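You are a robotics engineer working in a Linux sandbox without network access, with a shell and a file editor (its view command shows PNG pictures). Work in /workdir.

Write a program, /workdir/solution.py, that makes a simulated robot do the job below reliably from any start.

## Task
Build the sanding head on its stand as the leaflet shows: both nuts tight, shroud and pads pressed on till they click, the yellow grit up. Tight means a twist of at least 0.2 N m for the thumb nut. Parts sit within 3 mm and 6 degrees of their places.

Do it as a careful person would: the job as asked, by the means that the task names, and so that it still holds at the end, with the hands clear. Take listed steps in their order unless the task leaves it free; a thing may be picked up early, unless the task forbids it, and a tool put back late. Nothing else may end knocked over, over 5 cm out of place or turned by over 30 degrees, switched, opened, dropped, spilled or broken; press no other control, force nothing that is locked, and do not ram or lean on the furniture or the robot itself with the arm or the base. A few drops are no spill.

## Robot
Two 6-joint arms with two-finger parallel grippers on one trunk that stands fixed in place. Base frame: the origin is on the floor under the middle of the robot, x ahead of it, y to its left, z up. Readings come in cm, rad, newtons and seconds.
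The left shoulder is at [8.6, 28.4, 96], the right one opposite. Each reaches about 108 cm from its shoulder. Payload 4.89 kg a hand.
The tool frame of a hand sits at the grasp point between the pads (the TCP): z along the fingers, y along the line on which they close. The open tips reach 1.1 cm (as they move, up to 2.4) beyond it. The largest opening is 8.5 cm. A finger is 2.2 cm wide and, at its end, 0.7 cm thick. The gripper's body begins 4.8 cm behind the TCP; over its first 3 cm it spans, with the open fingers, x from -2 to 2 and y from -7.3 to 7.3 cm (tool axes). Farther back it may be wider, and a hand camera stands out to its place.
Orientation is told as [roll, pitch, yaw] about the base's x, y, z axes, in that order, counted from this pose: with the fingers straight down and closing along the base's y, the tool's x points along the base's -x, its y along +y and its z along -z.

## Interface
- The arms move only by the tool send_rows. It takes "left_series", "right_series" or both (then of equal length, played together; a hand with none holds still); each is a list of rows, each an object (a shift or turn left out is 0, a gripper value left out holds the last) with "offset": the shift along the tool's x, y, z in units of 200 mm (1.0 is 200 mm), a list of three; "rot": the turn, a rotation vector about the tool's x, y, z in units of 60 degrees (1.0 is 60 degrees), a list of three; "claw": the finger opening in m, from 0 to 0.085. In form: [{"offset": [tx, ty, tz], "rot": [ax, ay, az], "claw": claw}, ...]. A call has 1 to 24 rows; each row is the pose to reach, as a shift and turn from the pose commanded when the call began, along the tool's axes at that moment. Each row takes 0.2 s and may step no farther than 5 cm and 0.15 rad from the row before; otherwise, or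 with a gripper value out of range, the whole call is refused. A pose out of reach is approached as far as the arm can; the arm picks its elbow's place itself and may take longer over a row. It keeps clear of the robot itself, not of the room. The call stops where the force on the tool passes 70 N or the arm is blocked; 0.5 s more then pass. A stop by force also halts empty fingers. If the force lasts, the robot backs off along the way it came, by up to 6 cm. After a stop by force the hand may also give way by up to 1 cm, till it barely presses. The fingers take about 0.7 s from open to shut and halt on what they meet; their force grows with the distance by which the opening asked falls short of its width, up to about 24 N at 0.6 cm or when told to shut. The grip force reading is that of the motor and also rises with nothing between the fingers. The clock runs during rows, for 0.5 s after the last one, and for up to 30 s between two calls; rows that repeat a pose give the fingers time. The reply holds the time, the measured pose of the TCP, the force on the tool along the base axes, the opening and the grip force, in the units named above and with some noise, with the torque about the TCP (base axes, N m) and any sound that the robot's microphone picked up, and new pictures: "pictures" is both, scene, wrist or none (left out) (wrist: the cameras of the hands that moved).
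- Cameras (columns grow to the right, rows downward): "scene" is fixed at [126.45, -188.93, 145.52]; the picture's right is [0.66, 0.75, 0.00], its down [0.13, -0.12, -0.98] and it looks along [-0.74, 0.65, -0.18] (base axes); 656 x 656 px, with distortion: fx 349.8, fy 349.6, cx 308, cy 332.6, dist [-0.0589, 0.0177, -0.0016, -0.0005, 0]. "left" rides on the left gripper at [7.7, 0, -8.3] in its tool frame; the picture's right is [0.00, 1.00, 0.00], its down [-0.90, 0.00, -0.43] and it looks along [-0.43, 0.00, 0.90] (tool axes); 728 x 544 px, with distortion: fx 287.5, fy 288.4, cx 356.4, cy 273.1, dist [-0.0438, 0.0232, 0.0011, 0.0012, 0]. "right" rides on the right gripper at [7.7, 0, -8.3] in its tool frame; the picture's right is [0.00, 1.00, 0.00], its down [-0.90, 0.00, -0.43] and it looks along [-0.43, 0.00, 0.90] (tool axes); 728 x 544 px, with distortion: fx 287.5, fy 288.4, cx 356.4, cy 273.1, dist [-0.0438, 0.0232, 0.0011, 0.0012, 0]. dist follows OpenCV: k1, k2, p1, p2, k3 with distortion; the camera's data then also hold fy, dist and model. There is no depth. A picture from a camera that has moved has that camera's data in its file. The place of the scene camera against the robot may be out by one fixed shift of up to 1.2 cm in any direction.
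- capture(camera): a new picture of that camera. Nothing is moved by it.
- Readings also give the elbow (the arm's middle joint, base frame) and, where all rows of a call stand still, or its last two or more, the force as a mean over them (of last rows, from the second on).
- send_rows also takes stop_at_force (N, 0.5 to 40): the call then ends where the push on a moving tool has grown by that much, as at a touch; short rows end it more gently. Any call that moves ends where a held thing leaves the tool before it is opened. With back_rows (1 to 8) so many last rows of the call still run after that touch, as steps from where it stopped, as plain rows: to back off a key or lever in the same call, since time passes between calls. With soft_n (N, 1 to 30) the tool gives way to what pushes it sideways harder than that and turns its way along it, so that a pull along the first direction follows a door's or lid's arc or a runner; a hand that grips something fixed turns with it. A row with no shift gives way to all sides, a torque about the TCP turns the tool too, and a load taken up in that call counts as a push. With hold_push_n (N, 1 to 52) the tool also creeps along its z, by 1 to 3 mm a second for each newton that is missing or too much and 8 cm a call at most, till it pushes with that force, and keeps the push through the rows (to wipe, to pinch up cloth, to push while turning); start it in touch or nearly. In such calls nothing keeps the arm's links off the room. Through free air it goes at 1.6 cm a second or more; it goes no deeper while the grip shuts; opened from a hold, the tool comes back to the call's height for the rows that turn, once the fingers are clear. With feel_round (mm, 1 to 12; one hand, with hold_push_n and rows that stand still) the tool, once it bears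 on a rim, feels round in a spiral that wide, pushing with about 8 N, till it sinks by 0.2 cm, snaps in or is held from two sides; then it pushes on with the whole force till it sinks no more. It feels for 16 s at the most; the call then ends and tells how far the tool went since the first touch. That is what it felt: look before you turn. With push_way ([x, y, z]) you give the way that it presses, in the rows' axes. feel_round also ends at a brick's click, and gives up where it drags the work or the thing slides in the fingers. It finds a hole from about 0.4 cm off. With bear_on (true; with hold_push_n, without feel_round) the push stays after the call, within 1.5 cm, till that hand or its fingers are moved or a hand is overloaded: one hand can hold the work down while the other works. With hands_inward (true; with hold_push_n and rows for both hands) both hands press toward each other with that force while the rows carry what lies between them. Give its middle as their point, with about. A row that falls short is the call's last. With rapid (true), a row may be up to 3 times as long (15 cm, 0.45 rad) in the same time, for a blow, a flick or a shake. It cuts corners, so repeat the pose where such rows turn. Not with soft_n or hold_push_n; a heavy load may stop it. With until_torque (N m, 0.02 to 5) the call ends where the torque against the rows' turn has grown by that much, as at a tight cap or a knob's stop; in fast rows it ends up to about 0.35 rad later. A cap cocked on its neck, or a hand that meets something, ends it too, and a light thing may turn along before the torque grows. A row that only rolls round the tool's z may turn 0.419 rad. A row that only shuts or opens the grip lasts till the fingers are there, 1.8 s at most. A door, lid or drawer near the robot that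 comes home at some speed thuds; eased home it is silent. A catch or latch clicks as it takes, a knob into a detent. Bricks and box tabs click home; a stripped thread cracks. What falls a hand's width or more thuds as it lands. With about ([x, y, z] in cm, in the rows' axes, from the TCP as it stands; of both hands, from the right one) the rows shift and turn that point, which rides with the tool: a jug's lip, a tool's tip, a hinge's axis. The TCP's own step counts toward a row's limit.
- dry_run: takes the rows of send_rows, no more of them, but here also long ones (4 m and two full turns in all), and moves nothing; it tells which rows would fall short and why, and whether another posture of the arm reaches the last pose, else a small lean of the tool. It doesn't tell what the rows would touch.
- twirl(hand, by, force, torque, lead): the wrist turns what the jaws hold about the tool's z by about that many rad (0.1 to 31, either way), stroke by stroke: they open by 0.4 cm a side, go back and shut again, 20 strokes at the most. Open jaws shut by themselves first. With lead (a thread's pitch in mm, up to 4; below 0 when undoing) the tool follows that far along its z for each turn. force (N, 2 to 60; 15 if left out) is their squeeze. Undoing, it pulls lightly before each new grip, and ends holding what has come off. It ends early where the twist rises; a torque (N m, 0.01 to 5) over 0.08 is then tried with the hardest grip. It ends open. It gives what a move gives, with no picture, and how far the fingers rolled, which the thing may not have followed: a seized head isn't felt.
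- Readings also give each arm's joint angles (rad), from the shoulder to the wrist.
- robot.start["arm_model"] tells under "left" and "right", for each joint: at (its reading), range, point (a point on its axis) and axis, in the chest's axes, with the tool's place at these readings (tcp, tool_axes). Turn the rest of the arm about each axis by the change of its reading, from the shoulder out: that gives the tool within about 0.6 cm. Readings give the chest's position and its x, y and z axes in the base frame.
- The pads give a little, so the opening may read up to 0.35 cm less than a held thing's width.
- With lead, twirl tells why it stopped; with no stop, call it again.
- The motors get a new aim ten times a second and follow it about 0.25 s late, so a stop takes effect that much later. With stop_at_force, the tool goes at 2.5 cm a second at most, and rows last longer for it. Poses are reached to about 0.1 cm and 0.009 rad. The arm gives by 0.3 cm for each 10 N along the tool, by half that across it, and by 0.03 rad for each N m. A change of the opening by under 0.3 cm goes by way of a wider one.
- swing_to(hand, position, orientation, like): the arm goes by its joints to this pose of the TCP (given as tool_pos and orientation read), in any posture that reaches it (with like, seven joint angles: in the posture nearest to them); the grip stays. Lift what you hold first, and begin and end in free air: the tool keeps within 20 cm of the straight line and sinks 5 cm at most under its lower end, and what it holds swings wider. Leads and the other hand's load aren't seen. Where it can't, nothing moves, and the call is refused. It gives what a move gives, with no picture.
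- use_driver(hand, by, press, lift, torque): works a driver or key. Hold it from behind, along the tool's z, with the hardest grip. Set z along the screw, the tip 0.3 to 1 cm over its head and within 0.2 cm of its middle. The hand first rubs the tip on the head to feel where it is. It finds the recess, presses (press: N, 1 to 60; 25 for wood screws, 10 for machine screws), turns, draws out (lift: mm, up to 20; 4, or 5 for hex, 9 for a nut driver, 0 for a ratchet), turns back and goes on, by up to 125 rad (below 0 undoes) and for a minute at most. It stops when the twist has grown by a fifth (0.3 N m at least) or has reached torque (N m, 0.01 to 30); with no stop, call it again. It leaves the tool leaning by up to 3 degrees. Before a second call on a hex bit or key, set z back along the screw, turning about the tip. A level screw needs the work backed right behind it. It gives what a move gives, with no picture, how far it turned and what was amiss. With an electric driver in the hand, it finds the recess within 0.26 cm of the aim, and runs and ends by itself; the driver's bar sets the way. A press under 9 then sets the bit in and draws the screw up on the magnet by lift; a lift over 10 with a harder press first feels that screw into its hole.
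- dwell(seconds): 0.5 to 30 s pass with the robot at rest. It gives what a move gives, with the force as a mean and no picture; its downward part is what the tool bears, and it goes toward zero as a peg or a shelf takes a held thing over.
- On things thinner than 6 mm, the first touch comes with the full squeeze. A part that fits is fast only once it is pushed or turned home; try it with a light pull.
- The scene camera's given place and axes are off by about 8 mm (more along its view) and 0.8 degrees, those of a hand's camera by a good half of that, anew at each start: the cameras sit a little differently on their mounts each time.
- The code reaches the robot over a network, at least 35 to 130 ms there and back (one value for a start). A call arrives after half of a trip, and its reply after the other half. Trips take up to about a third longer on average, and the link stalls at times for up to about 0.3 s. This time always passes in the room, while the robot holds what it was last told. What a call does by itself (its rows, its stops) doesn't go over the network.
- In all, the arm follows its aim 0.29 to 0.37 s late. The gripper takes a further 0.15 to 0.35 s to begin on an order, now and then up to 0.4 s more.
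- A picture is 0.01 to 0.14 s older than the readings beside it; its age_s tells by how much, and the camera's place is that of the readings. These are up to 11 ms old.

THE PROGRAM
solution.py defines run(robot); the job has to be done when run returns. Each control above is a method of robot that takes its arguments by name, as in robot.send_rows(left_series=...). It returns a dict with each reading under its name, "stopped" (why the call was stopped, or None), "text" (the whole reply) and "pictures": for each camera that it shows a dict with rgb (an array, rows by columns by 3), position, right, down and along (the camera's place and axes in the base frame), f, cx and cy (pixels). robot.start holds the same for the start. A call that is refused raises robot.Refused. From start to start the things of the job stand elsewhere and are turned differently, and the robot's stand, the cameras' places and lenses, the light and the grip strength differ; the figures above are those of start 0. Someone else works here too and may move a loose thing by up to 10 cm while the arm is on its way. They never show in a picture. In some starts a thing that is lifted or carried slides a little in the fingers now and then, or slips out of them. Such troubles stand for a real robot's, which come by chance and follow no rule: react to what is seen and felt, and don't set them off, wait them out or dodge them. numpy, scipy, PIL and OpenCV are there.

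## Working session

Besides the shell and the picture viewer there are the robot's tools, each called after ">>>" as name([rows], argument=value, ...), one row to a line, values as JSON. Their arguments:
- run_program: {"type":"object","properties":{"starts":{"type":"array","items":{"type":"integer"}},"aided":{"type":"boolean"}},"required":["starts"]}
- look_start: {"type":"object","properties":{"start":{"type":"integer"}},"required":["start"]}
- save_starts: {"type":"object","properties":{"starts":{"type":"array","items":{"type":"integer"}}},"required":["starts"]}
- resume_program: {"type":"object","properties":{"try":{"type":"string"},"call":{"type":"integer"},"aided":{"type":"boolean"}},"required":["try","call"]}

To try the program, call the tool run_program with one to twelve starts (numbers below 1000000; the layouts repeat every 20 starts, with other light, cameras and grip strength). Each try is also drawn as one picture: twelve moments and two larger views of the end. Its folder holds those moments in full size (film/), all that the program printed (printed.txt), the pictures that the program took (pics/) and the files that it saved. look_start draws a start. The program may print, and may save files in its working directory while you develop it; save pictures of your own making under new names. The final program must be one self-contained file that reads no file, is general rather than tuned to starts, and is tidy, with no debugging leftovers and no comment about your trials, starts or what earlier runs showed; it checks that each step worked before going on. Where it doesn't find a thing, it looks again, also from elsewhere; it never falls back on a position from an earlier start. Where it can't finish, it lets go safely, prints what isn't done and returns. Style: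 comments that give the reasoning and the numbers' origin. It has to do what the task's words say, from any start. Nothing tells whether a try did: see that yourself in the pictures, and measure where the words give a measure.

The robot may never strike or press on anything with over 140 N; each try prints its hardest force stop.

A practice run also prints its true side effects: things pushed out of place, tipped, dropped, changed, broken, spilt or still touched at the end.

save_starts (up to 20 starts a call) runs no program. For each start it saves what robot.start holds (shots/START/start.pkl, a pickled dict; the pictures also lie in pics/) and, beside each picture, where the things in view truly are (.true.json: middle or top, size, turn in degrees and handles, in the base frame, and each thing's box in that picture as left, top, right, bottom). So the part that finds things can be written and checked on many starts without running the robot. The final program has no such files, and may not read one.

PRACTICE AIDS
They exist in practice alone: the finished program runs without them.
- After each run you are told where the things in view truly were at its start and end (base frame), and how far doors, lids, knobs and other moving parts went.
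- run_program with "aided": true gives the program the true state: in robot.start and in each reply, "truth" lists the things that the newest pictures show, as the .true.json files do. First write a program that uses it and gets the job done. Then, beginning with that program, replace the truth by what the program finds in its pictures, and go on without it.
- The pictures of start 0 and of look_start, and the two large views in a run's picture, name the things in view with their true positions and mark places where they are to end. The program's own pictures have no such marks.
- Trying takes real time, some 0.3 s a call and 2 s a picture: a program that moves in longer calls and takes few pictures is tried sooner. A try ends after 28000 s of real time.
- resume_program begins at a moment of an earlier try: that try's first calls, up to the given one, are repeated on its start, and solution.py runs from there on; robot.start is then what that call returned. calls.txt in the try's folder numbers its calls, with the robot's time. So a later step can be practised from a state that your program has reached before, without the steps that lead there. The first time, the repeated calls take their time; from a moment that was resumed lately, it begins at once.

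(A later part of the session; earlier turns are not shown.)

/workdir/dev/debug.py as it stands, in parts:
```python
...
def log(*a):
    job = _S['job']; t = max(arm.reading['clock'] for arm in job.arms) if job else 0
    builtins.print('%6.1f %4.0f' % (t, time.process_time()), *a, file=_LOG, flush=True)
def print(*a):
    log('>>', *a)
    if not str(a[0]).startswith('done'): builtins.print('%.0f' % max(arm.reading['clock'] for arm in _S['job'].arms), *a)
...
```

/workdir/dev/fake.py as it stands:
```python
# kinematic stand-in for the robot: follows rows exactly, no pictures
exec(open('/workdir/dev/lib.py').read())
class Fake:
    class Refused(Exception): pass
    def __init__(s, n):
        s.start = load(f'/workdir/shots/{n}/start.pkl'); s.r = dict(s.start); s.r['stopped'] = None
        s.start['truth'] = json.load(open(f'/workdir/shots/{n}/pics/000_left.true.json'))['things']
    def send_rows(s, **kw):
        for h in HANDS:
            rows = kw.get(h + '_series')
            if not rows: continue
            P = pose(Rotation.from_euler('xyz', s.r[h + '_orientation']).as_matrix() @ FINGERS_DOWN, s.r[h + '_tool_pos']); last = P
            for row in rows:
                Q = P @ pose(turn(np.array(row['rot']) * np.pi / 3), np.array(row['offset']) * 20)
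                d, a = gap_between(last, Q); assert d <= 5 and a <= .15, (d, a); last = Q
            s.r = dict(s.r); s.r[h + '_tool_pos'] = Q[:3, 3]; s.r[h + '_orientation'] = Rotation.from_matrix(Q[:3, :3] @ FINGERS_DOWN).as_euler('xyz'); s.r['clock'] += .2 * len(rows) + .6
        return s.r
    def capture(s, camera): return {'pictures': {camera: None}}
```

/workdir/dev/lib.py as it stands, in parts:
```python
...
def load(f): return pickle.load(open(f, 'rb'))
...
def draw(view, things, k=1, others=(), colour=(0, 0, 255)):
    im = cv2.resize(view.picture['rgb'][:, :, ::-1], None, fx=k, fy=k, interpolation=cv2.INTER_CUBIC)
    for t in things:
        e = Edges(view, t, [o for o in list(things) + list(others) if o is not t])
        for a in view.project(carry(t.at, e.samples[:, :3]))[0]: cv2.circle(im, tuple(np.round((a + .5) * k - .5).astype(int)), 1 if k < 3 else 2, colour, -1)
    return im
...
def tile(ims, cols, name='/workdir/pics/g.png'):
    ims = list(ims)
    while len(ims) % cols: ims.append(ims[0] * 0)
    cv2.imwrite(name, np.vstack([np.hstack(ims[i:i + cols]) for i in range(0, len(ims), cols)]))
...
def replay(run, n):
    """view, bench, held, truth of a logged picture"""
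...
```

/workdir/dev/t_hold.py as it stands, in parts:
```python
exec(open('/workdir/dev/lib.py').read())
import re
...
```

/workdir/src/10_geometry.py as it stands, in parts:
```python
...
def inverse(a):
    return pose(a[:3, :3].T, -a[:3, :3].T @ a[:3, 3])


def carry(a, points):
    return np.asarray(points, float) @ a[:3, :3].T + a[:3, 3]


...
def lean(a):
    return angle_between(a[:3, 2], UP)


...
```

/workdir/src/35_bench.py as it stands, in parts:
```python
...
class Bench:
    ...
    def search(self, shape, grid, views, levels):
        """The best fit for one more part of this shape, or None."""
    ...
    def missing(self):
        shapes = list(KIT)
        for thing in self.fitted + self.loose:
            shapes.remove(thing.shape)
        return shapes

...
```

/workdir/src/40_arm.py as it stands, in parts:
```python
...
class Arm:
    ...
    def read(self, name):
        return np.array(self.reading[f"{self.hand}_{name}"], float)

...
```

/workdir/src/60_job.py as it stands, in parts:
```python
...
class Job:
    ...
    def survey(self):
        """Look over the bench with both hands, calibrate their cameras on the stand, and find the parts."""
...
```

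```bash
cd /workdir; ls -la runs/015_start15 runs/015_start15/pics | head -70; cat runs/015_start15/calls.txt | cut -c1-200 | tail -8
```

```text
runs/015_start15:
total 8080
drwxr-xr-x  4 agent agent    4096 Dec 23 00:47 .
drwxr-xr-x 48 agent agent    4096 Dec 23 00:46 ..
-rw-r--r--  1 agent agent     558 Jan  1  1970 calls.txt
drwxr-xr-x  2 agent agent    4096 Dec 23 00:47 film
-rw-r--r--  1 agent agent 1020734 Jan  1  1970 film.png
-rw-r--r--  1 agent agent       0 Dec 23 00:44 log.txt
drwxr-xr-x  2 agent agent    4096 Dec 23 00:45 pics
-rw-r--r--  1 agent agent       0 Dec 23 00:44 printed.txt
-rw-r--r--  1 agent agent  108424 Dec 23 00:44 solution.py
-rw-r--r--  1 agent agent  485234 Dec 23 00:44 v001.pkl
-rw-r--r--  1 agent agent  507137 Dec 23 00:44 v002.pkl
-rw-r--r--  1 agent agent  516524 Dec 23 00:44 v003.pkl
-rw-r--r--  1 agent agent  534434 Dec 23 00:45 v004.pkl
-rw-r--r--  1 agent agent  472011 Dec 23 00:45 v005.pkl
-rw-r--r--  1 agent agent  520545 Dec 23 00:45 v006.pkl
-rw-r--r--  1 agent agent  543961 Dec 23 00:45 v007.pkl
-rw-r--r--  1 agent agent  480355 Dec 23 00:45 v008.pkl
-rw-r--r--  1 agent agent  488446 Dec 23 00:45 v009.pkl
-rw-r--r--  1 agent agent  528855 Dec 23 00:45 v010.pkl
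-rw-r--r--  1 agent agent  507278 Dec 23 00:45 v011.pkl
-rw-r--r--  1 agent agent  467785 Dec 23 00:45 v012.pkl
-rw-r--r--  1 agent agent  520348 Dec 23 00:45 v013.pkl
-rw-r--r--  1 agent agent  508523 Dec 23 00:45 v014.pkl

runs/015_start15/pics:
total 8384
drwxr-xr-x 2 agent agent   4096 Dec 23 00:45 .
drwxr-xr-x 4 agent agent   4096 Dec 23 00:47 ..
-rw-r--r-- 1 agent agent    269 Jan  1  1970 000_left.json
-rw-r--r-- 1 agent agent 507302 Jan  1  1970 000_left.png
-rw-r--r-- 1 agent agent    269 Jan  1  1970 000_right.json
-rw-r--r-- 1 agent agent 515160 Jan  1  1970 000_right.png
-rw-r--r-- 1 agent agent    277 Jan  1  1970 000_scene.json
-rw-r--r-- 1 agent agent 574575 Jan  1  1970 000_scene.png
-rw-r--r-- 1 agent agent    275 Jan  1  1970 004_right.json
-rw-r--r-- 1 agent agent 486361 Jan  1  1970 004_right.png
-rw-r--r-- 1 agent agent    275 Jan  1  1970 006_right.json
-rw-r--r-- 1 agent agent 500932 Jan  1  1970 006_right.png
-rw-r--r-- 1 agent agent    274 Jan  1  1970 009_right.json
-rw-r--r-- 1 agent agent 497058 Jan  1  1970 009_right.png
-rw-r--r-- 1 agent agent    275 Jan  1  1970 011_right.json
-rw-r--r-- 1 agent agent 509169 Jan  1  1970 011_right.png
-rw-r--r-- 1 agent agent    271 Jan  1  1970 014_right.json
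-rw-r--r-- 1 agent agent 466376 Jan  1  1970 014_right.png
-rw-r--r-- 1 agent agent    271 Jan  1  1970 016_right.json
-rw-r--r-- 1 agent agent 496440 Jan  1  1970 016_right.png
-rw-r--r-- 1 agent agent    270 Jan  1  1970 019_right.json
-rw-r--r-- 1 agent agent 520680 Jan  1  1970 019_right.png
-rw-r--r-- 1 agent agent    273 Jan  1  1970 023_left.json
-rw-r--r-- 1 agent agent 473493 Jan  1  1970 023_left.png
-rw-r--r-- 1 agent agent    273 Jan  1  1970 025_left.json
-rw-r--r-- 1 agent agent 483002 Jan  1  1970 025_left.png
-rw-r--r-- 1 agent agent    269 Jan  1  1970 027_left.json
-rw-r--r-- 1 agent agent 506052 Jan  1  1970 027_left.png
-rw-r--r-- 1 agent agent    272 Jan  1  1970 030_left.json
-rw-r--r-- 1 agent agent 486200 Jan  1  1970 030_left.png
-rw-r--r-- 1 agent agent    271 Jan  1  1970 033_left.json
-rw-r--r-- 1 agent agent 463307 Jan  1  1970 033_left.png
-rw-r--r-- 1 agent agent    275 Jan  1  1970 035_left.json
-rw-r--r-- 1 agent agent 497683 Jan  1  1970 035_left.png
-rw-r--r-- 1 agent agent    275 Jan  1  1970 038_left.json
-rw-r--r-- 1 agent agent 489981 Jan  1  1970 038_left.png
23 37.6 s send_rows
24 37.7 s capture
25 41.1 s send_rows
26 41.1 s capture
27 44.6 s send_rows
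28 44.6 s capture
29 47.1 s send_rows
30 47.1 s capture
```

```bash
cd /workdir; cat > dev/t_survey.py <<'EOF'
exec(open('/workdir/dev/fake.py').read())
import resource, faulthandler
faulthandler.enable(); faulthandler.dump_traceback_later(200, exit=True)
run, n = sys.argv[1], int(sys.argv[2])
class Rec(Fake):
    k = 0
    def capture(s, camera):
        s.k += 1; d = load(f'/workdir/runs/{run}/v{s.k:03d}.pkl'); assert d['hand'] == camera
        pic = d['pic']; pic['rgb'] = cv2.imdecode(pic['rgb'], 1); print('pic', s.k, time.process_time()); return {'pictures': {camera: pic}}
job = Job(Rec(n)); job.take_stock = lambda *a: print('would take stock')
job.survey()
print(time.process_time(), resource.getrusage(resource.RUSAGE_SELF).ru_maxrss / 1e3, 'MB')
for p in job.bench.loose: print(p.shape.name, p.quality, p.middle, np.degrees(lean(p.at)))
print([m.name for m in job.bench.missing()])
EOF
python3 dev/t_survey.py 015_start15 15; free -m; cat /sys/fs/cgroup/memory.max 2>/dev/null; dmesg 2>/dev/null | tail -3
```

```text
pic 1 1.622046399
pic 2 1.707256963
pic 3 1.791634196
pic 4 1.876961139
pic 5 1.967058934
pic 6 2.05926816
pic 7 2.148355505
pic 8 2.249816923
pic 9 2.326360063
pic 10 2.408499185
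pic 11 2.494497928
pic 12 2.594184696
pic 13 2.690221344
pic 14 2.778461178
66.660475748 471.2 MB
abrasive pad 0.8245335838493881 [ 71.009 -15.125  76.482] 0.4974803438079745
dust shroud 0.7828009194682064 [92.393 -6.023 75.983] 14.520352454489345
rubber buffer 0.8149358494539914 [ 64.568 -10.659  76.284] 0.6185321542323954
rubber buffer 0.8417912143175262 [84.799 -0.626 76.294] 0.26967911450956544
thumb nut 0.5907581380191801 [ 54.662 -11.506  74.754] 0.19460745740154303
thumb nut 0.7723633827072076 [77.805  3.249 75.967] 0.34098740372905584
air motor 0.659500014705342 [46.732 28.832 80.599] 0.6713038306277188
adapter plate 0.6621426600615852 [51.909 16.001 78.025] 0.4098055251666088
backing pad 0.8630902933630521 [70.534 11.426 75.88 ] 0.4573052858575528
dust fan 0.7790228168372813 [ 76.645 -22.484  75.604] 25.536521502765872
[]
               total        used        free      shared  buff/cache   available
Mem:            3984         351        3508          13         350        3633
Swap:              0           0           0
```

```bash
cd /workdir; for d in runs/015_* runs/014_*; do echo $d $(grep -m1 ' stock ' $d/log.txt | cut -c1-90) '|' $(stat -c %y $d/v014.pkl | cut -c12-19) $(stat -c %y $d/v015.pkl 2>/dev/null| cut -c12-19); done; stat -c '%y %n' runs/015_start15/* | grep -v v0
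```

```text
runs/015_start1 47.1 40 stock 15 missing [] | 00:50:23 00:50:26
runs/015_start10 45.5 42 stock 16 missing [] | 00:46:22 00:49:48
runs/015_start11 45.5 43 stock 15 missing [] | 00:48:25 00:48:32
runs/015_start13 45.6 42 stock 15 missing [] | 00:48:14 00:48:22
runs/015_start14 44.1 47 stock 15 missing [] | 00:50:32 00:50:34
runs/015_start15 | 00:45:35
runs/015_start3 45.4 43 stock 15 missing [] | 00:50:03 00:50:08
runs/015_start4 44.0 42 stock 15 missing [] | 00:49:58 00:50:10
runs/015_start5 46.6 46 stock 16 missing [] | 00:47:22 00:50:35
runs/015_start7 46.0 44 stock 15 missing [] | 00:50:08 00:50:16
runs/015_start8 44.3 41 stock 15 missing [] | 00:50:32 00:50:38
runs/015_start9 45.3 45 stock 15 missing [] | 00:48:19 00:48:31
runs/014_start0 47.5 34 stock 16 missing [] | 00:18:01 00:19:22
runs/014_start12 45.2 35 stock 16 missing [] | 00:18:01 00:19:18
runs/014_start2 44.8 32 stock 15 missing [] | 00:19:10 00:19:13
runs/014_start6 47.1 35 stock 16 missing [] | 00:18:07 00:19:22
1970-01-01 00:00:00.000000000 +0000 runs/015_start15/calls.txt
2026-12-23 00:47:39.770836170 +0000 runs/015_start15/film
1970-01-01 00:00:00.000000000 +0000 runs/015_start15/film.png
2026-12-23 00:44:44.786827804 +0000 runs/015_start15/log.txt
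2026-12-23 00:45:34.970601150 +0000 runs/015_start15/pics
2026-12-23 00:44:44.249790461 +0000 runs/015_start15/printed.txt
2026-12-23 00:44:43.926364969 +0000 runs/015_start15/solution.py
```

```bash
cd /workdir; for s in 3 9 10; do echo == $s; grep -v '^ *[0-9.]* *[0-9]*      [lr] ' runs/015_start$s/log.txt | cut -c1-190 | awk 'NR<=13 || /trouble|grip/' | head -34; done
```

```text
== 3
  45.4   43   stock 15 missing []
  45.4   44 stand ERR [ 0.01 -0.02  0.02] tilt 0.0/0 yaw -45.0/-45.0 [array([-0.  , -0.03,  0.32, -0.01,  0.  , -0.  ]), array([-0.04, -0.13,  0.78,  0.  , -0.  ,  0.01])]
  45.4   44    abrasive pad 0.80 [20.49 -8.5   1.29] 1
  45.4   44    dust shroud 0.65 [27.82 16.46  0.09] 0
  45.4   44    rubber buffer 0.73 [-19.49 -15.19  -0.17] 90
  45.4   44    rubber buffer 0.69 [30.62 -8.08 -0.18] 0
  45.4   44    thumb nut 0.73 [  3.1  -10.     0.75] 1
  45.4   44    thumb nut 0.76 [-16.5   -6.21   0.76] 1
  45.4   44    air motor 0.64 [-24.83   4.53   5.33] 1
  45.4   44    adapter plate 0.69 [-13.58   5.92   2.81] 0
  45.4   44    backing pad 0.77 [23.03 -0.11  0.67] 0
  45.4   44    dust fan 0.70 [12.81  6.29  0.68] 0
  45.4   44 take
  45.4   45   grip dust shroud pitched ('right', 'lean 40 yaw -165')
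  85.8   46   grip dust shroud pitched ('right', 'lean 40 yaw -165')
  89.5   46   grip dust shroud pitched ('right', 'lean 40 yaw -165')
 115.2   47   grip adapter plate straight ('right', 'lean 0 yaw -133')
 117.9   47   grip adapter plate straight ('right', 'lean 0 yaw -134')
 120.1   48   grip adapter plate straight ('right', 'lean 0 yaw -134')
 149.5   49   grip rubber buffer straight ('right', 'lean 0 yaw 135')
 152.7   50   grip rubber buffer straight ('right', 'lean 0 yaw 135')
 154.7   50   grip rubber buffer straight ('right', 'lean 0 yaw 135')
 192.1   51   grip rubber buffer straight None
 192.1   53   grip rubber buffer pitched None
 192.1   53 >> trouble: no hand can get at the rubber buffer
 201.2   55   grip rubber buffer straight None
 201.2   56   grip rubber buffer pitched None
 201.2   56 >> trouble: no hand can get at the rubber buffer
 210.8   58   grip rubber buffer straight None
 210.8   59   grip rubber buffer pitched None
 210.8   59 >> trouble: no hand can get at the rubber buffer
 219.7   62   grip rubber buffer straight None
 219.7   63   grip rubber buffer pitched None
 219.7   63 >> trouble: no hand can get at the rubber buffer
== 9
  45.3   45   stock 15 missing []
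  45.3   46 stand ERR [ 0.01 -0.08  0.04] tilt 0.0/0 yaw -44.9/-45.0 [array([-0.18,  0.14,  0.31,  0.  ,  0.  , -0.  ]), array([ 0.15, -0.03,  0.11, -0.01,  0.01,  0.  ])]
  45.3   46    abrasive pad 0.79 [20.51 -8.5   1.28] 0
  45.3   46    dust shroud 0.71 [31.41 -0.99  0.72] 15
  45.3   46    rubber buffer 0.79 [ -0.69 -12.4    1.08] 1
  45.3   46    rubber buffer 0.41 [18.29 14.38  0.37] 41
  45.3   46    thumb nut 0.53 [ 23.49 -17.21  -0.42] 0
  45.3   46    thumb nut 0.47 [ -8.4  -16.21  -0.4 ] 0
  45.3   46    air motor 0.67 [-28.42  -3.     5.34] 0
  45.3   46    adapter plate 0.67 [-19.6    8.99   2.79] 0
  45.3   46    backing pad 0.77 [16.03  1.5   0.65] 1
  45.3   46    dust fan 0.73 [-6.69 10.42  0.67] 0
  45.3   46 take
  45.3   47   grip dust shroud pitched ('right', 'lean 14 yaw 179')
  84.8   49   grip dust shroud pitched ('right', 'lean 14 yaw 174')
  89.1   51   grip dust shroud pitched ('right', 'lean 14 yaw 176')
 115.0   51   grip adapter plate straight ('right', 'lean 0 yaw 163')
 118.2   52   grip adapter plate straight ('right', 'lean 0 yaw 164')
 120.2   52   grip adapter plate straight ('right', 'lean 0 yaw 163')
 148.3   54   grip rubber buffer straight ('right', 'lean 1 yaw 165')
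 151.7   55   grip rubber buffer straight ('right', 'lean 1 yaw 180')
 154.8   57   grip rubber buffer straight ('right', 'lean 0 yaw 180')
 187.5   58   grip rubber buffer straight None
 187.5   58   grip rubber buffer pitched None
 187.5   58 >> trouble: no hand can get at the rubber buffer
 196.3   61   grip rubber buffer straight None
 196.3   61   grip rubber buffer pitched None
 196.3   61 >> trouble: no hand can get at the rubber buffer
 204.2   64   grip rubber buffer straight None
 204.2   64   grip rubber buffer pitched None
 204.2   64 >> trouble: no hand can get at the rubber buffer
 213.2   67   grip rubber buffer straight None
 213.2   67   grip rubber buffer pitched None
 213.2   67 >> trouble: no hand can get at the rubber buffer
== 10
  45.5   42   stock 16 missing []
  45.5   43 stand ERR [-0.04 -0.08  0.01] tilt 0.0/0 yaw -45.0/-45.0 [array([ 0.3 , -0.23, -0.65,  0.  , -0.01,  0.  ]), array([0.06, 0.28, 0.35, 0.  , 0.  , 0.  ])]
  45.5   43    abrasive pad 0.82 [20.51 -8.5   1.27] 0
  45.5   43    dust shroud 0.68 [19.22  5.41  1.26] 0
  45.5   43    rubber buffer 0.76 [ 21.31 -17.7   -0.15] 0
  45.5   43    rubber buffer 0.77 [ 25.4  -16.3   -0.14] 0
  45.5   43    thumb nut 0.67 [-8.49  9.2   0.76] 1
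  45.5   43    thumb nut 0.69 [-13.19  11.89   0.77] 1
  45.5   43    air motor 0.55 [-36.85  -3.45   1.67] 88
  45.5   43    adapter plate 0.62 [-17.1   -7.69   2.79] 0
  45.5   43    backing pad 0.82 [ 4.6  10.54  0.65] 1
  45.5   43    dust fan 0.70 [20.66 21.76 -0.51] 1
  45.5   43 take
  45.5   44   grip dust fan pitched ('left', 'lean 10 yaw -120')
  78.1   44   grip dust fan pitched ('left', 'lean 10 yaw -120')
  80.6   46   grip dust fan pitched ('left', 'lean 0 yaw 150')
  85.7   47   grip dust fan pitched ('left', 'lean 0 yaw 150')
 109.0   48   grip adapter plate straight ('left', 'lean 0 yaw -130')
 112.0   48   grip adapter plate straight ('left', 'lean 0 yaw -129')
 113.8   49   grip adapter plate straight ('left', 'lean 0 yaw -130')
 141.6   50   grip rubber buffer straight ('left', 'lean 0 yaw 135')
 144.8   50   grip rubber buffer straight ('left', 'lean 0 yaw 135')
 148.1   51   grip rubber buffer straight ('left', 'lean 0 yaw 135')
 179.3   52   grip rubber buffer straight ('left', 'lean 0 yaw 150')
 182.4   53   grip rubber buffer straight ('left', 'lean 0 yaw -180')
 184.8   53   grip rubber buffer straight ('left', 'lean 0 yaw -180')
 247.2   55   grip air motor straight None
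 247.2   55   grip air motor pitched None
 247.2   55 >> trouble: no hand can get at the air motor
 255.1   60   grip air motor straight None
 255.1   60   grip air motor pitched None
 255.1   60 >> trouble: no hand can get at the air motor
 266.1   64   grip air motor straight None
 266.1   65   grip air motor pitched None
```

```bash
cd /workdir; for s in 1 4 14; do echo == $s; grep -B3 -A9 -m3 'left the tool' runs/015_start$s/log.txt | cut -c1-220 | grep -v trouble | head -42; done
```

```text
== 1
 343.4   68   hold 52 thumb nut False q 0.74 mid [ 0.04 -0.02  2.12] axis [ 0.13 -0.09] free [ 0.07 -0.01 -0.1 ] [-0.65 -0.02] ERR [-0.08 -0.01 -0.01] tilt 0.1/1 yaw -81.5/35.0
 343.4   68 lift
 345.9   68 line_up
 349.1   68      r 14 [] err [-0.1  -0.84  2.69] z 91.81 F [-1.2 -0.3  0.2] T [-0.02 -0.02  0.04] gap 0.0 STOP 13 (right hand): the held thing left the tool 
 349.1   68 recover
 349.1   68 take_stock
 356.1   71   stock 3 missing []
 356.1   71 take
 356.1   71   grip thumb nut straight ('right', 'lean 0 yaw -75')
 361.7   72   confirm thumb nut True 0.66 [56] ERR [-0.03  0.02  0.  ] tilt 0.0/0 yaw -44.5/114.0
 361.7   72   grip thumb nut straight ('right', 'lean 0 yaw -90')
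 364.6   73   confirm thumb nut True 0.69 [56, 57] ERR [-0.03  0.    0.  ] tilt 0.0/0 yaw -51.2/114.0
 364.6   73   grip thumb nut straight ('right', 'lean 0 yaw -90')
--
 843.8   89   grip dust shroud straight ('right', 'lean 0 yaw -135')
 853.2   89   hold 82 dust shroud False q 0.59 mid [-0.02 -0.02  1.34] axis [ 0.1  -0.04] free [-0.  0.  0.] [ 0.09 -0.03] ERR [ 0.    0.06 -0.04] tilt 0.0/0 yaw 4.6/86.0
 853.2   89 lift
 856.1   89      r 6 [14] err [-0.05 -0.01 -0.01] z 80.82 F [-0.8 -0.4 -0.1] T [-0.02 -0.01 -0.01] gap 0.0 STOP 6 (right hand): the held thing left the tool 
 856.1   89 recover
 856.1   89 take_stock
 862.2   91   stock 3 missing []
 862.2   91 take
 862.2   92   grip dust shroud straight ('right', 'lean 0 yaw -120')
 866.9   92   confirm dust shroud True 0.54 [86] ERR [0.   0.05 0.  ] tilt 0.0/0 yaw -57.4/79.0
 866.9   93   grip dust shroud straight ('right', 'lean 0 yaw -135')
 869.6   94   confirm dust shroud True 0.57 [86, 87] ERR [-0.01  0.02  0.  ] tilt 0.0/0 yaw -55.9/79.0
== 4
 295.6   63   hold 43 thumb nut False q 0.65 mid [0.03 0.11 2.06] axis [ 0.46 -0.28] free [ 0.04  0.   -0.04] [ 0.39 -0.46] ERR [0.05 0.08 0.04] tilt 0.8/1 yaw 145.4/-78.0
 295.6   63 lift
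 297.8   63 line_up
 299.9   63      r 14 [] err [ 0.53 -7.51  6.6 ] z 95.68 F [ 0.5 -1.3 -0.7] T [0.04 0.01 0.01] gap 0.01 STOP 7 (right hand): the held thing left the tool 
 299.9   63 recover
 299.9   63 take_stock
 306.9   66   stock 3 missing []
 306.9   66 take
 306.9   66   grip thumb nut straight ('right', 'lean 0 yaw 135')
 312.7   67   confirm thumb nut True 0.73 [47] ERR [0.04 0.05 0.03] tilt 0.4/0 yaw -41.5/-156.0
 312.7   67   grip thumb nut straight ('right', 'lean 0 yaw 135')
 314.6   68   confirm thumb nut True 0.61 [47, 48] ERR [0.03 0.06 0.02] tilt 0.0/0 yaw -46.7/-156.0
 314.6   68   grip thumb nut straight ('right', 'lean 0 yaw 135')
== 14
 382.6   84   stock 13 missing ['air motor']
 382.6   84 take_stock
 404.2  101   stock 4 missing ['thumb nut', 'air motor']
 438.4  102      l 8 [] err [ 6.52 19.6   0.21] z 93.67 F [-0.2 -0.2  0.2] T [0.04 0.01 0.02] gap 0.01 STOP 4 (left hand): the held thing left the tool 
 445.2  118   stock 13 missing ['air motor']
 445.2  118 recover
 445.2  118 take_stock
 467.8  128   stock 3 missing ['air motor']
 485.9  135   stock 7 missing []
 485.9  135 take
 485.9  135   grip air motor straight None
 485.9  135 take
```

View /workdir/runs/015_start4/film.png

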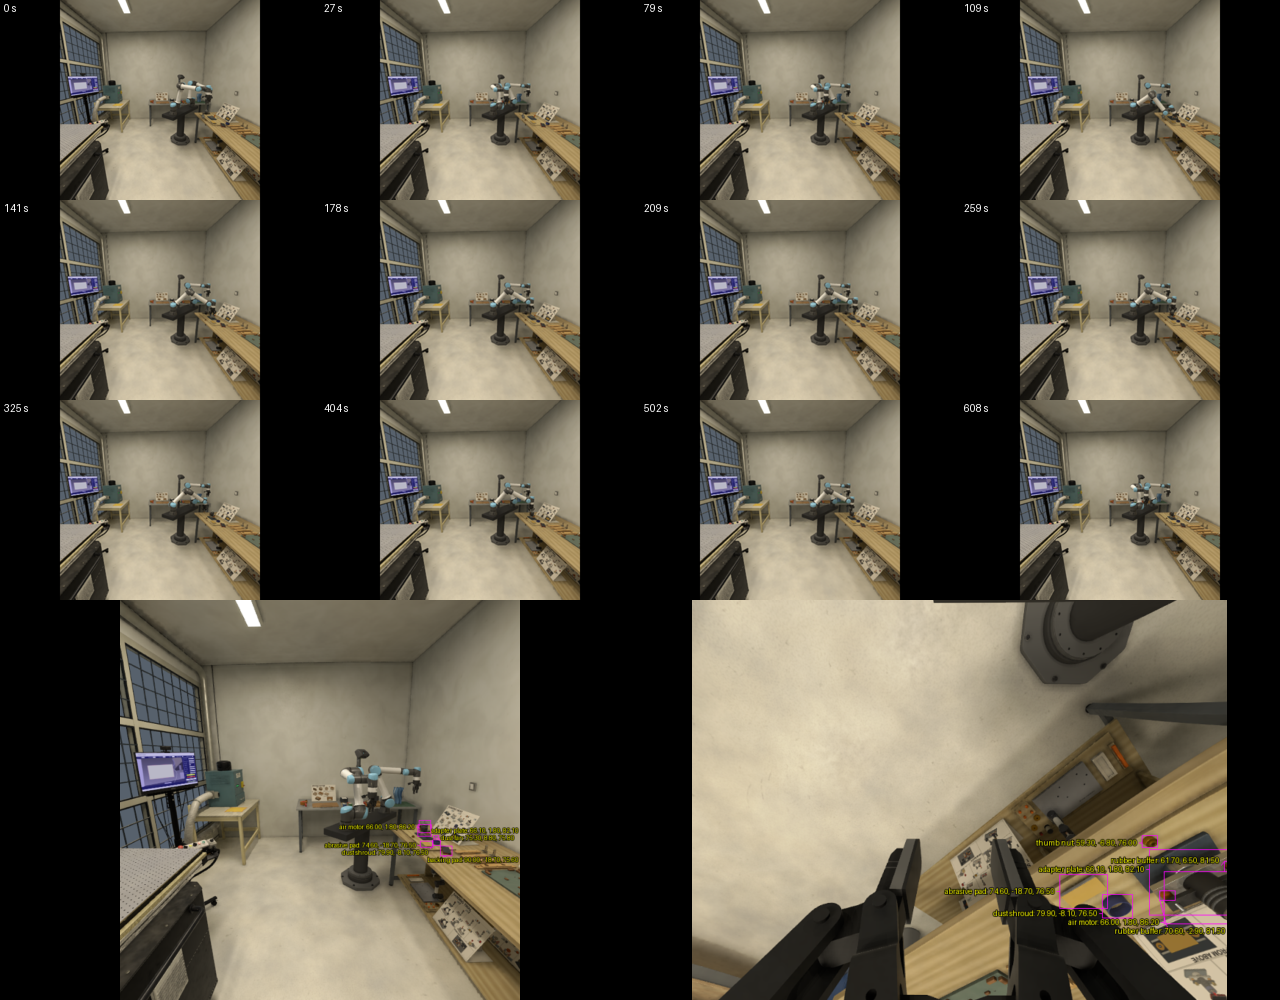

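```bash
cd /workdir; f() { grep -v '^ *[0-9.]* *[0-9]*      [lr] .*gap [0-9.]*  *$' runs/015_start$1/log.txt | awk -v a=$2 -v b=$3 '$1>=a && $1<=b' | cut -c1-200; }; f 4 314 400 | head -40; echo; f 14 325 383; f 14 485 700 | head -40
```

```text
 314.6   68   confirm thumb nut True 0.61 [47, 48] ERR [0.03 0.06 0.02] tilt 0.0/0 yaw -46.7/-156.0
 314.6   68   grip thumb nut straight ('right', 'lean 0 yaw 135')
 322.3   68   hold 49 thumb nut False q 0.62 mid [-0.    0.11  2.16] axis [-0.36  0.01] free [ 0.04  0.   -0.04] [-0.91 -0.12] ERR [0.04 0.16 0.06] tilt 0.3/1 yaw -46.7/-155.0
 322.3   68 lift
 324.5   68 line_up
 327.1   68   hold 50 thumb nut True q 0.65 mid [-0.01  0.11  2.16] axis [-0.19 -0.13] free [ 0.02  0.   -0.02] [-0.32 -0.26] ERR [-0.    0.14  0.02] tilt 0.2/1 yaw -45.4/-154.0
 327.1   68   head True [50] stand [0.03 0.05 0.02] | plate [ 0.1   0.06 -0.03] | motor [0.04 0.11 0.02]
 327.1   68 insert
 335.4   68   inserted thumb nut right intool [-0.01  0.06 -0.72] instand [0.   0.06 0.72]
 341.7   69   head True [51, 52] stand [0.03 0.06 0.02] | plate [-0.    0.06 -0.03] | motor [0.04 0.13 0.02]
 341.7   69   inspected thumb nut [-0.    0.01  0.7 ] ERR [0.04 0.11 0.02] tilt 0.0/0 yaw -45.3/-154.0
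 341.7   69 tighten
 345.6   69   head True [53] stand [0.03 0.05 0.02] | plate [ 0.    0.07 -0.03] | motor [0.03 0.14 0.02]

 329.0   61      l 15 [True, 4] err [0.   0.03 1.85] z 90.28 F [ 0.4 -0.2 -2.4] T [-0.01 -0.01  0.01] gap 5.41 STOP 3 (left hand): force 
 332.0   61      l 10 [True, 4] err [-0.06  0.04  0.66] z 90.89 F [-0.1  0.3 -3.6] T [0.02 0.01 0.04] gap 5.41 STOP 4 (left hand): force 
 335.5   61      l 3 [False, 4] err [0.08 0.02 0.05] z 91.08 F [0.6 1.4 2.8] T [ 0.11 -0.21  0.  ] gap 2.14 STOP 3 (left hand): force 
 335.5   61 >> trouble: the air motor has slipped out
 335.5   61 recover
 335.5   61 take_stock
 348.3   71   stock 3 missing ['air motor']
 382.6   84   stock 13 missing ['air motor']
 382.6   84 take_stock
 485.9  135   stock 7 missing []
 485.9  135 take
 485.9  135   grip air motor straight None
 485.9  135 take
 485.9  135   grip air motor pitched None
 485.9  135 >> trouble: no hand can get at the air motor
 485.9  135 recover
 485.9  135 take_stock
 500.1  141   stock 3 missing []
 500.1  141 take
 500.1  141   grip air motor straight None
 500.1  141 take
 500.1  142   grip air motor pitched ('left', 'lean 10 yaw -170')
 514.5  143   confirm air motor True 0.47 [78] ERR [-0.15  0.06 -0.07] tilt 109.2/109 yaw 106.3/106.0
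 514.5  144   grip air motor pitched ('left', 'lean 10 yaw -170')
 518.5  144   confirm air motor True 0.52 [78, 79] ERR [-0.11  0.12 -0.13] tilt 108.1/109 yaw 106.2/106.0
 518.5  146   grip air motor pitched ('left', 'lean 9 yaw -169')
 528.9  146 lift
 531.5  146 set_down
 531.5  146 >> trouble: there is no room to set the air motor down
 531.5  146 recover
 531.5  146 lift
 533.6  146 set_down
 533.6  146 >> trouble: there is no room to set the air motor down
 533.6  146 recover
 533.6  146 lift
 535.5  146 set_down
 535.5  146 >> trouble: there is no room to set the air motor down
 535.5  146 recover
 535.5  146 lift
 537.5  146 set_down
 537.5  146 >> trouble: there is no room to set the air motor down
 537.5  146 recover
 537.5  146 lift
 539.4  146 set_down
 539.4  146 >> trouble: there is no room to set the air motor down
 539.4  146 >> Giving up: it has failed eight times. Not done: fit the air motor, fit and tighten the thumb nut, fit and tighten the thumb nut, fit the dust fan, fit and press the dust shroud, fit and
 539.4  146 set_down
```

```bash
cd /workdir; g() { awk -v a=$2 -v b=$3 '$1>=a && $1<=b' runs/015_start$1/log.txt | cut -c1-210; }; g 14 300 336 ; echo; g 4 400 560 | grep -v '      [lr] ' | head -30
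```

```text
 301.3   61      l 10 [True, 4] err [ 0.09 -0.09  0.45] z 90.68 F [ 1.9 -1.  -2.7] T [-0.02 -0.01 -0.01] gap 5.41 STOP 7 (left hand): force 
 302.2   61      l 1 [True] err [-0.1   0.08  0.01] z 91.29 F [ 1.   0.7 -5.3] T [ 0.03 -0.05  0.01] gap 5.41  
 303.0   61      l 1 [np.False_] err [-0.12  0.02 -0.03] z 91.26 F [-0.2 -0.7 -4.5] T [-0.06 -0.07 -0.02] gap 5.41  
 304.1   61      l 2 [False, 4] err [0.04 0.06 0.03] z 91.06 F [ 0.4  0.1 -4.2] T [-0.03  0.   -0.02] gap 5.41  
 307.1   61      l 12 [True, 4] err [ 0.01 -0.02  0.05] z 90.28 F [ 2.7  0.5 -2.6] T [ 0.08 -0.1  -0.01] gap 5.41  
 308.3   61      l 15 [True, 4] err [ 0.02 -0.02  1.85] z 90.28 F [ 1.5 -0.5 -2.3] T [ 0.01 -0.04  0.01] gap 5.41 STOP 3 (left hand): force 
 309.1   61      l 1 [True] err [-0.03 -0.01  0.04] z 90.92 F [ 0.  -0.5 -4.7] T [-0.02 -0.02  0.02] gap 5.41  
 310.0   61      l 1 [np.False_] err [0.   0.06 0.01] z 90.93 F [ 1.2  0.3 -4.7] T [-0.02 -0.03 -0.02] gap 5.41  
 311.4   61      l 10 [True, 4] err [ 0.04 -0.    0.65] z 90.88 F [ 0.7  0.7 -2.1] T [-0.01 -0.04 -0.04] gap 5.41 STOP 4 (left hand): force 
 312.3   61      l 1 [True] err [-0.08  0.01  0.  ] z 91.48 F [ 0.9  1.4 -5.8] T [ 0.06 -0.11 -0.03] gap 5.41  
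 313.1   61      l 1 [np.False_] err [-0.08 -0.04 -0.04] z 91.44 F [ 0.   0.  -4.8] T [-0.03  0.   -0.03] gap 5.41  
 314.4   61      l 3 [False, 4] err [-0.01  0.03  0.07] z 91.10 F [ 0.1 -0.4 -4.7] T [-0.03 -0.01 -0.02] gap 5.41  
 317.6   61      l 13 [True, 4] err [-0.05  0.03  0.06] z 90.29 F [ 0.6  0.3 -3.5] T [-0.01  0.03  0.01] gap 5.41  
 318.7   61      l 15 [True, 4] err [-0.05  0.03  1.86] z 90.29 F [ 0.1  0.1 -2.9] T [-0.05 -0.02 -0.01] gap 5.41 STOP 3 (left hand): force 
 319.6   61      l 1 [True] err [ 0.01 -0.01 -0.05] z 90.84 F [ 1.2 -0.3 -5. ] T [0.   0.   0.03] gap 5.41  
 320.4   61      l 1 [np.False_] err [ 0.06 -0.02  0.  ] z 90.84 F [ 1.5  0.4 -3.9] T [ 0.02 -0.03 -0.02] gap 5.41  
 322.1   61      l 9 [True, 4] err [ 0.07 -0.06  0.5 ] z 90.73 F [ 2.1  0.3 -5. ] T [ 0.08 -0.06  0.02] gap 5.41 STOP 6 (left hand): force 
 323.0   61      l 1 [True] err [0.02 0.07 0.02] z 91.35 F [ 1.2  0.1 -4.6] T [ 0.09 -0.04 -0.03] gap 5.41  
 323.8   61      l 1 [np.False_] err [-0.04  0.07  0.08] z 91.43 F [ 0.2 -0.6 -4.7] T [-0.05 -0.04  0.  ] gap 5.41  
 324.9   61      l 2 [False, 4] err [ 0.01 -0.03  0.02] z 91.05 F [ 0.3 -0.7 -5.1] T [ 0.   -0.01  0.01] gap 5.41  
 327.9   61      l 12 [True, 4] err [0.   0.03 0.05] z 90.28 F [-1.2 -0.4 -3.7] T [ 0.01 -0.04 -0.02] gap 5.41  
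 329.0   61      l 15 [True, 4] err [0.   0.03 1.85] z 90.28 F [ 0.4 -0.2 -2.4] T [-0.01 -0.01  0.01] gap 5.41 STOP 3 (left hand): force 
 329.9   61      l 1 [True] err [-0.03  0.01  0.01] z 90.89 F [ 1.1  0.5 -5. ] T [ 0.04  0.   -0.02] gap 5.41  
 330.7   61      l 1 [np.False_] err [-0.07  0.06 -0.01] z 90.88 F [-0.6 -0.4 -4.7] T [ 0.05 -0.02  0.06] gap 5.41  
 332.0   61      l 10 [True, 4] err [-0.06  0.04  0.66] z 90.89 F [-0.1  0.3 -3.6] T [0.02 0.01 0.04] gap 5.41 STOP 4 (left hand): force 
 332.8   61      l 1 [True] err [ 0.    0.01 -0.03] z 91.46 F [ 0.3  0.1 -5.6] T [-0.03  0.01 -0.01] gap 5.41  
 333.7   61      l 1 [np.False_] err [ 0.07 -0.05  0.03] z 91.49 F [ 0.5 -0.5 -4.2] T [-0.02 -0.01  0.  ] gap 5.41  
 335.5   61      l 3 [False, 4] err [0.08 0.02 0.05] z 91.08 F [0.6 1.4 2.8] T [ 0.11 -0.21  0.  ] gap 2.14 STOP 3 (left hand): force 
 335.5   61 >> trouble: the air motor has slipped out
 335.5   61 recover
 335.5   61 take_stock

 527.0   70   head True [54, 55] stand [0.03 0.09 0.02] | plate [ 0.04  0.1  -0.03] | motor [0.03 0.09 0.02]
 527.0   70   inspected thumb nut [-0. -0.  0.] ERR [0.05 0.1  0.02] tilt 0.0/0 yaw -45.3/-179.0
 527.0   70 >> nut twisted to 0.44 N m
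 527.0   70 >> done: fit and tighten the thumb nut
 527.0   70 take
 527.0   70   grip thumb nut straight None
 527.0   70 take
 527.0   72   grip thumb nut pitched None
 527.0   72 >> trouble: no hand can get at the thumb nut
 527.0   72 recover
 527.0   72 take_stock
 536.9   75   stock 3 missing []
 536.9   75 take
 536.9   75   grip thumb nut straight None
 536.9   75 take
 536.9   77   grip thumb nut pitched None
 536.9   77 >> trouble: no hand can get at the thumb nut
 536.9   77 recover
 536.9   77 take_stock
 547.0   80   stock 3 missing []
 547.0   80 take
 547.0   80   grip thumb nut straight None
 547.0   80 take
 547.0   81   grip thumb nut pitched None
 547.0   81 >> trouble: no hand can get at the thumb nut
 547.0   81 recover
 547.0   81 take_stock
 557.0   84   stock 3 missing []
 557.0   84 take
 557.0   84   grip thumb nut straight None
```

```bash
cd /workdir; g() { awk -v a=$2 -v b=$3 '$1>=a && $1<=b' runs/015_start$1/log.txt | cut -c1-230; }; g 14 195 300 | grep -v '      [lr] 1 ' | tail -52
```

```text
 195.5   58      l 24 [True, 2.5] err [ 0.05 -0.02  1.68] z 86.27 F [-0.3  0.4  0.8] T [-0.03 -0.02  0.01] gap 2.15 STOP 12 (left hand): force 
 199.3   58      l 24 [True, 2.5] err [-0.   -0.03  2.18] z 86.29 F [-0.2  0.9  0.6] T [ 0.02 -0.01  0.  ] gap 2.15 STOP 8 (left hand): force 
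 202.8   58      l 24 [True, 2.5] err [0.05 0.06 2.31] z 86.31 F [-0.1  0.   1. ] T [-0.04  0.03  0.  ] gap 2.15 STOP 6 (left hand): force 
 206.5   58      l 24 [True, 2.5] err [-0.04 -0.    2.28] z 86.29 F [0.1 0.3 0.1] T [-0.02 -0.03  0.01] gap 2.15 STOP 7 (left hand): force 
 210.2   58      l 24 [True, 2.5] err [ 0.02 -0.    2.27] z 86.28 F [0.8 0.2 0.7] T [ 0.   -0.01  0.03] gap 2.15 STOP 7 (left hand): force 
 213.1   58      l 24 [True, 2.5] err [-0.02  0.02  2.63] z 86.63 F [-0.6  0.7 -1.2] T [ 0.   -0.04  0.  ] gap 2.15 STOP 3 (left hand): force 
 217.5   58      l 24 [True, 2.5] err [0.02 0.02 1.81] z 86.28 F [0.4 0.3 0.8] T [-0.04  0.   -0.04] gap 2.15 STOP 11 (left hand): force 
 220.4   58      l 24 [True, 2.5] err [ 0.01 -0.    2.74] z 86.85 F [-0.4  1.1 -0.5] T [0.   0.01 0.02] gap 2.15 STOP 3 (left hand): force 
 227.5   58      l 24 [True, 2.5] err [ 0.02 -0.    0.03] z 84.63 F [-0.1 -0.9 -0.2] T [-0.02  0.02  0.01] gap 2.15  
 230.2   58      l 10 [True, 2.5] err [ 0.03 -0.    0.08] z 83.49 F [-0.7  0.1  1.8] T [ 0.05 -0.01 -0.01] gap 2.15  
 230.2   58   inserted rubber buffer left intool [-0.01  0.14 -0.03] instand [-0.02  0.14  0.03]
 234.7   58   head True [35, 36] stand [-0.09  0.15  0.03] | plate [-0.09  0.16 -0.02]
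 234.7   59   inspected rubber buffer [0.02 0.05 0.  ] ERR [-0.05  0.12  0.03] tilt 0.0/0 yaw 13.8/153.0
 234.7   59 >> done: fit the rubber buffer
 234.7   59 take
 234.7   59   grip air motor straight ('left', 'lean 1 yaw -148')
 237.8   59   confirm air motor True 0.75 [37] ERR [-0.05  0.09  0.01] tilt 0.8/0 yaw 32.0/-148.0
 237.8   59   grip air motor straight ('left', 'lean 1 yaw -148')
 239.8   60   confirm air motor True 0.71 [37, 38] ERR [-0.1   0.11  0.03] tilt 0.0/0 yaw 31.8/-148.0
 239.8   60   grip air motor straight ('left', 'lean 0 yaw -148')
 249.2   60   hold 39 air motor False q 0.60 mid [0.15 0.14 1.19] axis [ 1.47 -0.29] free [ 0.   -0.   -0.01] [ 1.51 -0.34] ERR [-0.21  0.04  0.02] tilt 1.5/0 yaw 32.0/-148.0
 249.2   60 lift
 252.1   60 line_up
 255.8   60   hold 40 air motor True q 0.32 mid [0.26 0.19 2.28] axis [ 4.66 -0.29] free [-0.01  0.02  0.02] [ 4.54 -0.32] ERR [-0.15  0.27  1.77] tilt 3.7/1 yaw -46.7/134.0
 255.8   60   head True [40] stand [-0.08  0.16  0.03] | plate [-0.09  0.21 -0.02]
 257.3   61   hold 41 air motor True q 0.31 mid [0.29 0.17 2.28] axis [5.08 0.14] free [-0.02  0.02  0.05] [ 4.9  -0.07] ERR [-0.08  0.26  1.81] tilt 0.7/4 yaw -45.7/135.0
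 257.3   61   head True [41] stand [-0.1   0.13  0.03] | plate [-0.09  0.28 -0.02]
 257.3   61 insert
 260.6   61      l 7 [False, 4] err [-0.03  0.03  0.02] z 91.70 F [-0.4  0.1 -5.3] T [-0.02 -0.03 -0.01] gap 5.41  
 262.0   61      l 4 [False, 4] err [ 0.04 -0.02 -0.03] z 91.00 F [-0.5  1.1 -4.4] T [ 0.02 -0.04 -0.03] gap 5.41  
 265.1   61      l 12 [True, 4] err [-0.02  0.01  0.09] z 90.32 F [ 0.   1.2 -2.4] T [-0.07 -0.01  0.03] gap 5.41  
 266.2   61      l 15 [True, 4] err [-0.06  0.04  1.87] z 90.30 F [-0.3  1.2 -3.2] T [-0.03  0.    0.  ] gap 5.41 STOP 3 (left hand): force 
 270.0   61      l 9 [True, 4] err [ 0.06 -0.07  0.37] z 90.60 F [ 0.6 -0.3 -2.5] T [ 0.01  0.01 -0.01] gap 5.41 STOP 8 (left hand): force 
 275.6   61      l 12 [True, 4] err [-0.04  0.06  0.07] z 90.30 F [-0.1 -0.6 -4. ] T [-0.05 -0.03 -0.01] gap 5.41  
 276.8   61      l 15 [True, 4] err [-0.05  0.07  1.85] z 90.28 F [ 0.1  0.4 -3. ] T [-0.01 -0.04 -0.01] gap 5.41 STOP 3 (left hand): force 
 280.1   61      l 9 [True, 4] err [-0.03  0.08  0.53] z 90.76 F [-2.   0.7 -5.3] T [ 0.05  0.04 -0.01] gap 5.41 STOP 5 (left hand): force 
 283.0   61      l 3 [False, 4] err [ 0.08 -0.07  0.03] z 91.06 F [-0.5  1.2 -4.1] T [ 0.01 -0.05 -0.03] gap 5.41  
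 284.9   61      l 12 [True, 4] err [0.02 0.02 0.65] z 90.88 F [-0.1  0.3 -3.9] T [ 0.    0.01 -0.02] gap 5.41 STOP 6 (left hand): force 
 288.0   61      l 3 [False, 4] err [-0.07 -0.02 -0.02] z 91.01 F [-0.6 -0.1 -4.7] T [ 0.03 -0.01 -0.02] gap 5.41  
 291.0   61      l 12 [True, 4] err [-0.04  0.03  0.05] z 90.28 F [-0.5  0.6 -3. ] T [-0.02 -0.02 -0.01] gap 5.41  
 292.2   61      l 15 [True, 4] err [-0.02  0.04  1.84] z 90.27 F [-0.8  0.1 -2.3] T [-0.05  0.03 -0.05] gap 5.41 STOP 3 (left hand): force 
 296.5   61      l 10 [True, 4] err [ 0.   -0.    0.15] z 90.38 F [-1.8  1.6 -3.4] T [-0.07  0.01 -0.03] gap 5.41  
 297.6   61      l 15 [True, 4] err [-0.02  0.01  1.91] z 90.34 F [-0.3  1.2 -2.2] T [ 0.   -0.01  0.02] gap 5.41 STOP 3 (left hand): force 
```

```bash
cd /workdir; cat > dev/ins_stat.py <<'EOF'
import sys,re,glob
for f in sorted(glob.glob('/workdir/runs/%s_*/log.txt'%sys.argv[1])):
    out=[];on=0
    for l in open(f):
        w=l.split()
        if len(w)<3: continue
        if w[2]=='insert': on=1;n=0;zs=[]
        elif on and 'STOP' in l: n+=1; zs.append(float(re.search(r' z ([\d.]+)',l).group(1)))
        elif on and w[2]=='inserted':
            on=0; m=re.search(r'instand \[(.*)\]',l).group(1).split()
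            out.append('%s %d%s'%(w[4][:4],n,(' (%.2f,%.2f,%.2f)'%tuple(map(float,m))) if n>1 or len(sys.argv)>2 else ''))
        elif on and w[2]=='recover': on=0; out.append('FAIL %d'%n)
    print(f.split('/')[-2][4:],' | '.join(out))
EOF
python3 dev/ins_stat.py 015
```

```text
start1 plat 0 | buff 1 | buff 1 | moto 0 | nut 0 | nut 1 | fan 0 | shro 0
start10 plat 0 | buff 0 | buff 8 (-0.08,-0.08,-0.01)
start11 plat 1 | buff 0 | buff 2 (-0.08,0.05,-0.04) | moto 0 | nut 0 | nut 1 | fan 0 | shro 1 | pad 1 | pad 1
start13 plat 0 | buff 2 (0.02,-0.07,0.06) | buff 1 | moto 4 (-0.14,-0.01,0.23) | nut 2 (-0.07,0.01,0.74) | nut 1 | fan 0 | shro 0 | pad 0 | pad 0
start14 plat 0 | buff 3 (0.07,0.04,0.13) | buff 8 (-0.02,0.14,0.03) | FAIL 15
start15 
start3 plat 0 | buff 1
start4 plat 0 | buff 0 | buff 0 | moto 5 (-0.04,-0.01,-0.05) | nut 0
start5 plat 2 (-0.07,0.06,0.01) | buff 2 (0.02,0.10,-0.03) | buff 3 (-0.16,0.04,0.06) | moto 0 | nut 1 | nut 3 (-0.02,-0.06,0.71) | fan 0 | shro 0 | pad 0 | pad 0
start7 plat 0 | buff 0 | buff 3 (-0.05,-0.02,-0.01) | moto 4 (-0.04,0.01,0.02) | nut 2 (-0.01,-0.04,0.76) | nut 2 (-0.07,-0.09,0.74) | fan 1 | shro 0 | pad 2 (0.18,0.02,0.13) | pad 0
start8 plat 0 | buff 0 | buff 0 | moto 0 | nut 4 (0.07,-0.04,0.71) | nut 0 | fan 1 | shro 0 | pad 0 | pad 0
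start9 plat 0 | buff 0
```

```bash
cd /workdir; cat > /tmp/a.py <<'EOF'
exec(open('/workdir/dev/lib.py').read())
ims=[]
for n in (39,40,41):
    v,B,h,tr=replay('015_start14',n)
    t=[t for t in tr if t['name']=='air motor'][0]; print(t['centre'],t['tilt'], carry(inverse(v.tool),t['centre']), v.hand.name)
    ims.append(v.picture['rgb'][:,:,::-1] if n!=41 else draw(v,[h]))
tile([i[100:544,120:620] for i in ims],3)
EOF
python3 /tmp/a.py; grep -h ' hold .* True' runs/01[45]_*/log.txt | awk '{print}' | sed 's/  */ /g' | cut -d' ' -f4- | cut -c1-170 | awk '{ if ($0 ~ /q 0\.[0-4]/) print }'
```

```text
[47.8, 18.3, 80.6] 0 [-0.013 -0.002  1.203] hand
[62.6, -1.8, 88.9] 1 [-0.067  0.115  4.043] hand
[62.5, -1.9, 89.8] 4 [-0.098  0.051  4.068] hand
hold 68 dust fan True q 0.49 mid [-0.03 -0.01 1.79] axis [0.33 0.02] free [ 0. 0. -0.] [ 0.32 -0.01] ERR [-0.04 -0.04 -0.09] tilt 0.4/0 yaw -47.0/163.0
hold 77 dust fan True q 0.49 mid [ 0.04 -0.03 1.74] axis [ 0.95 -0.19] free [ 0.01 -0. -0.02] [ 1.06 -0.2 ] ERR [-0.07 -0.05 -0.02] tilt 1.0/0 yaw -47.0/103.0
hold 63 dust fan True q 0.45 mid [ 0.1 -0.07 1.85] axis [0.65 0.83] free [ 0. -0. -0.] [0.64 0.88] ERR [ 0.06 -0.16 -0.06] tilt 0.7/1 yaw -47.2/133.0
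hold 40 air motor True q 0.32 mid [0.26 0.19 2.28] axis [ 4.66 -0.29] free [-0.01 0.02 0.02] [ 4.54 -0.32] ERR [-0.15 0.27 1.77] tilt 3.7/1 yaw -46.7/134.0
hold 41 air motor True q 0.31 mid [0.29 0.17 2.28] axis [5.08 0.14] free [-0.02 0.02 0.05] [ 4.9 -0.07] ERR [-0.08 0.26 1.81] tilt 0.7/4 yaw -45.7/135.0
```

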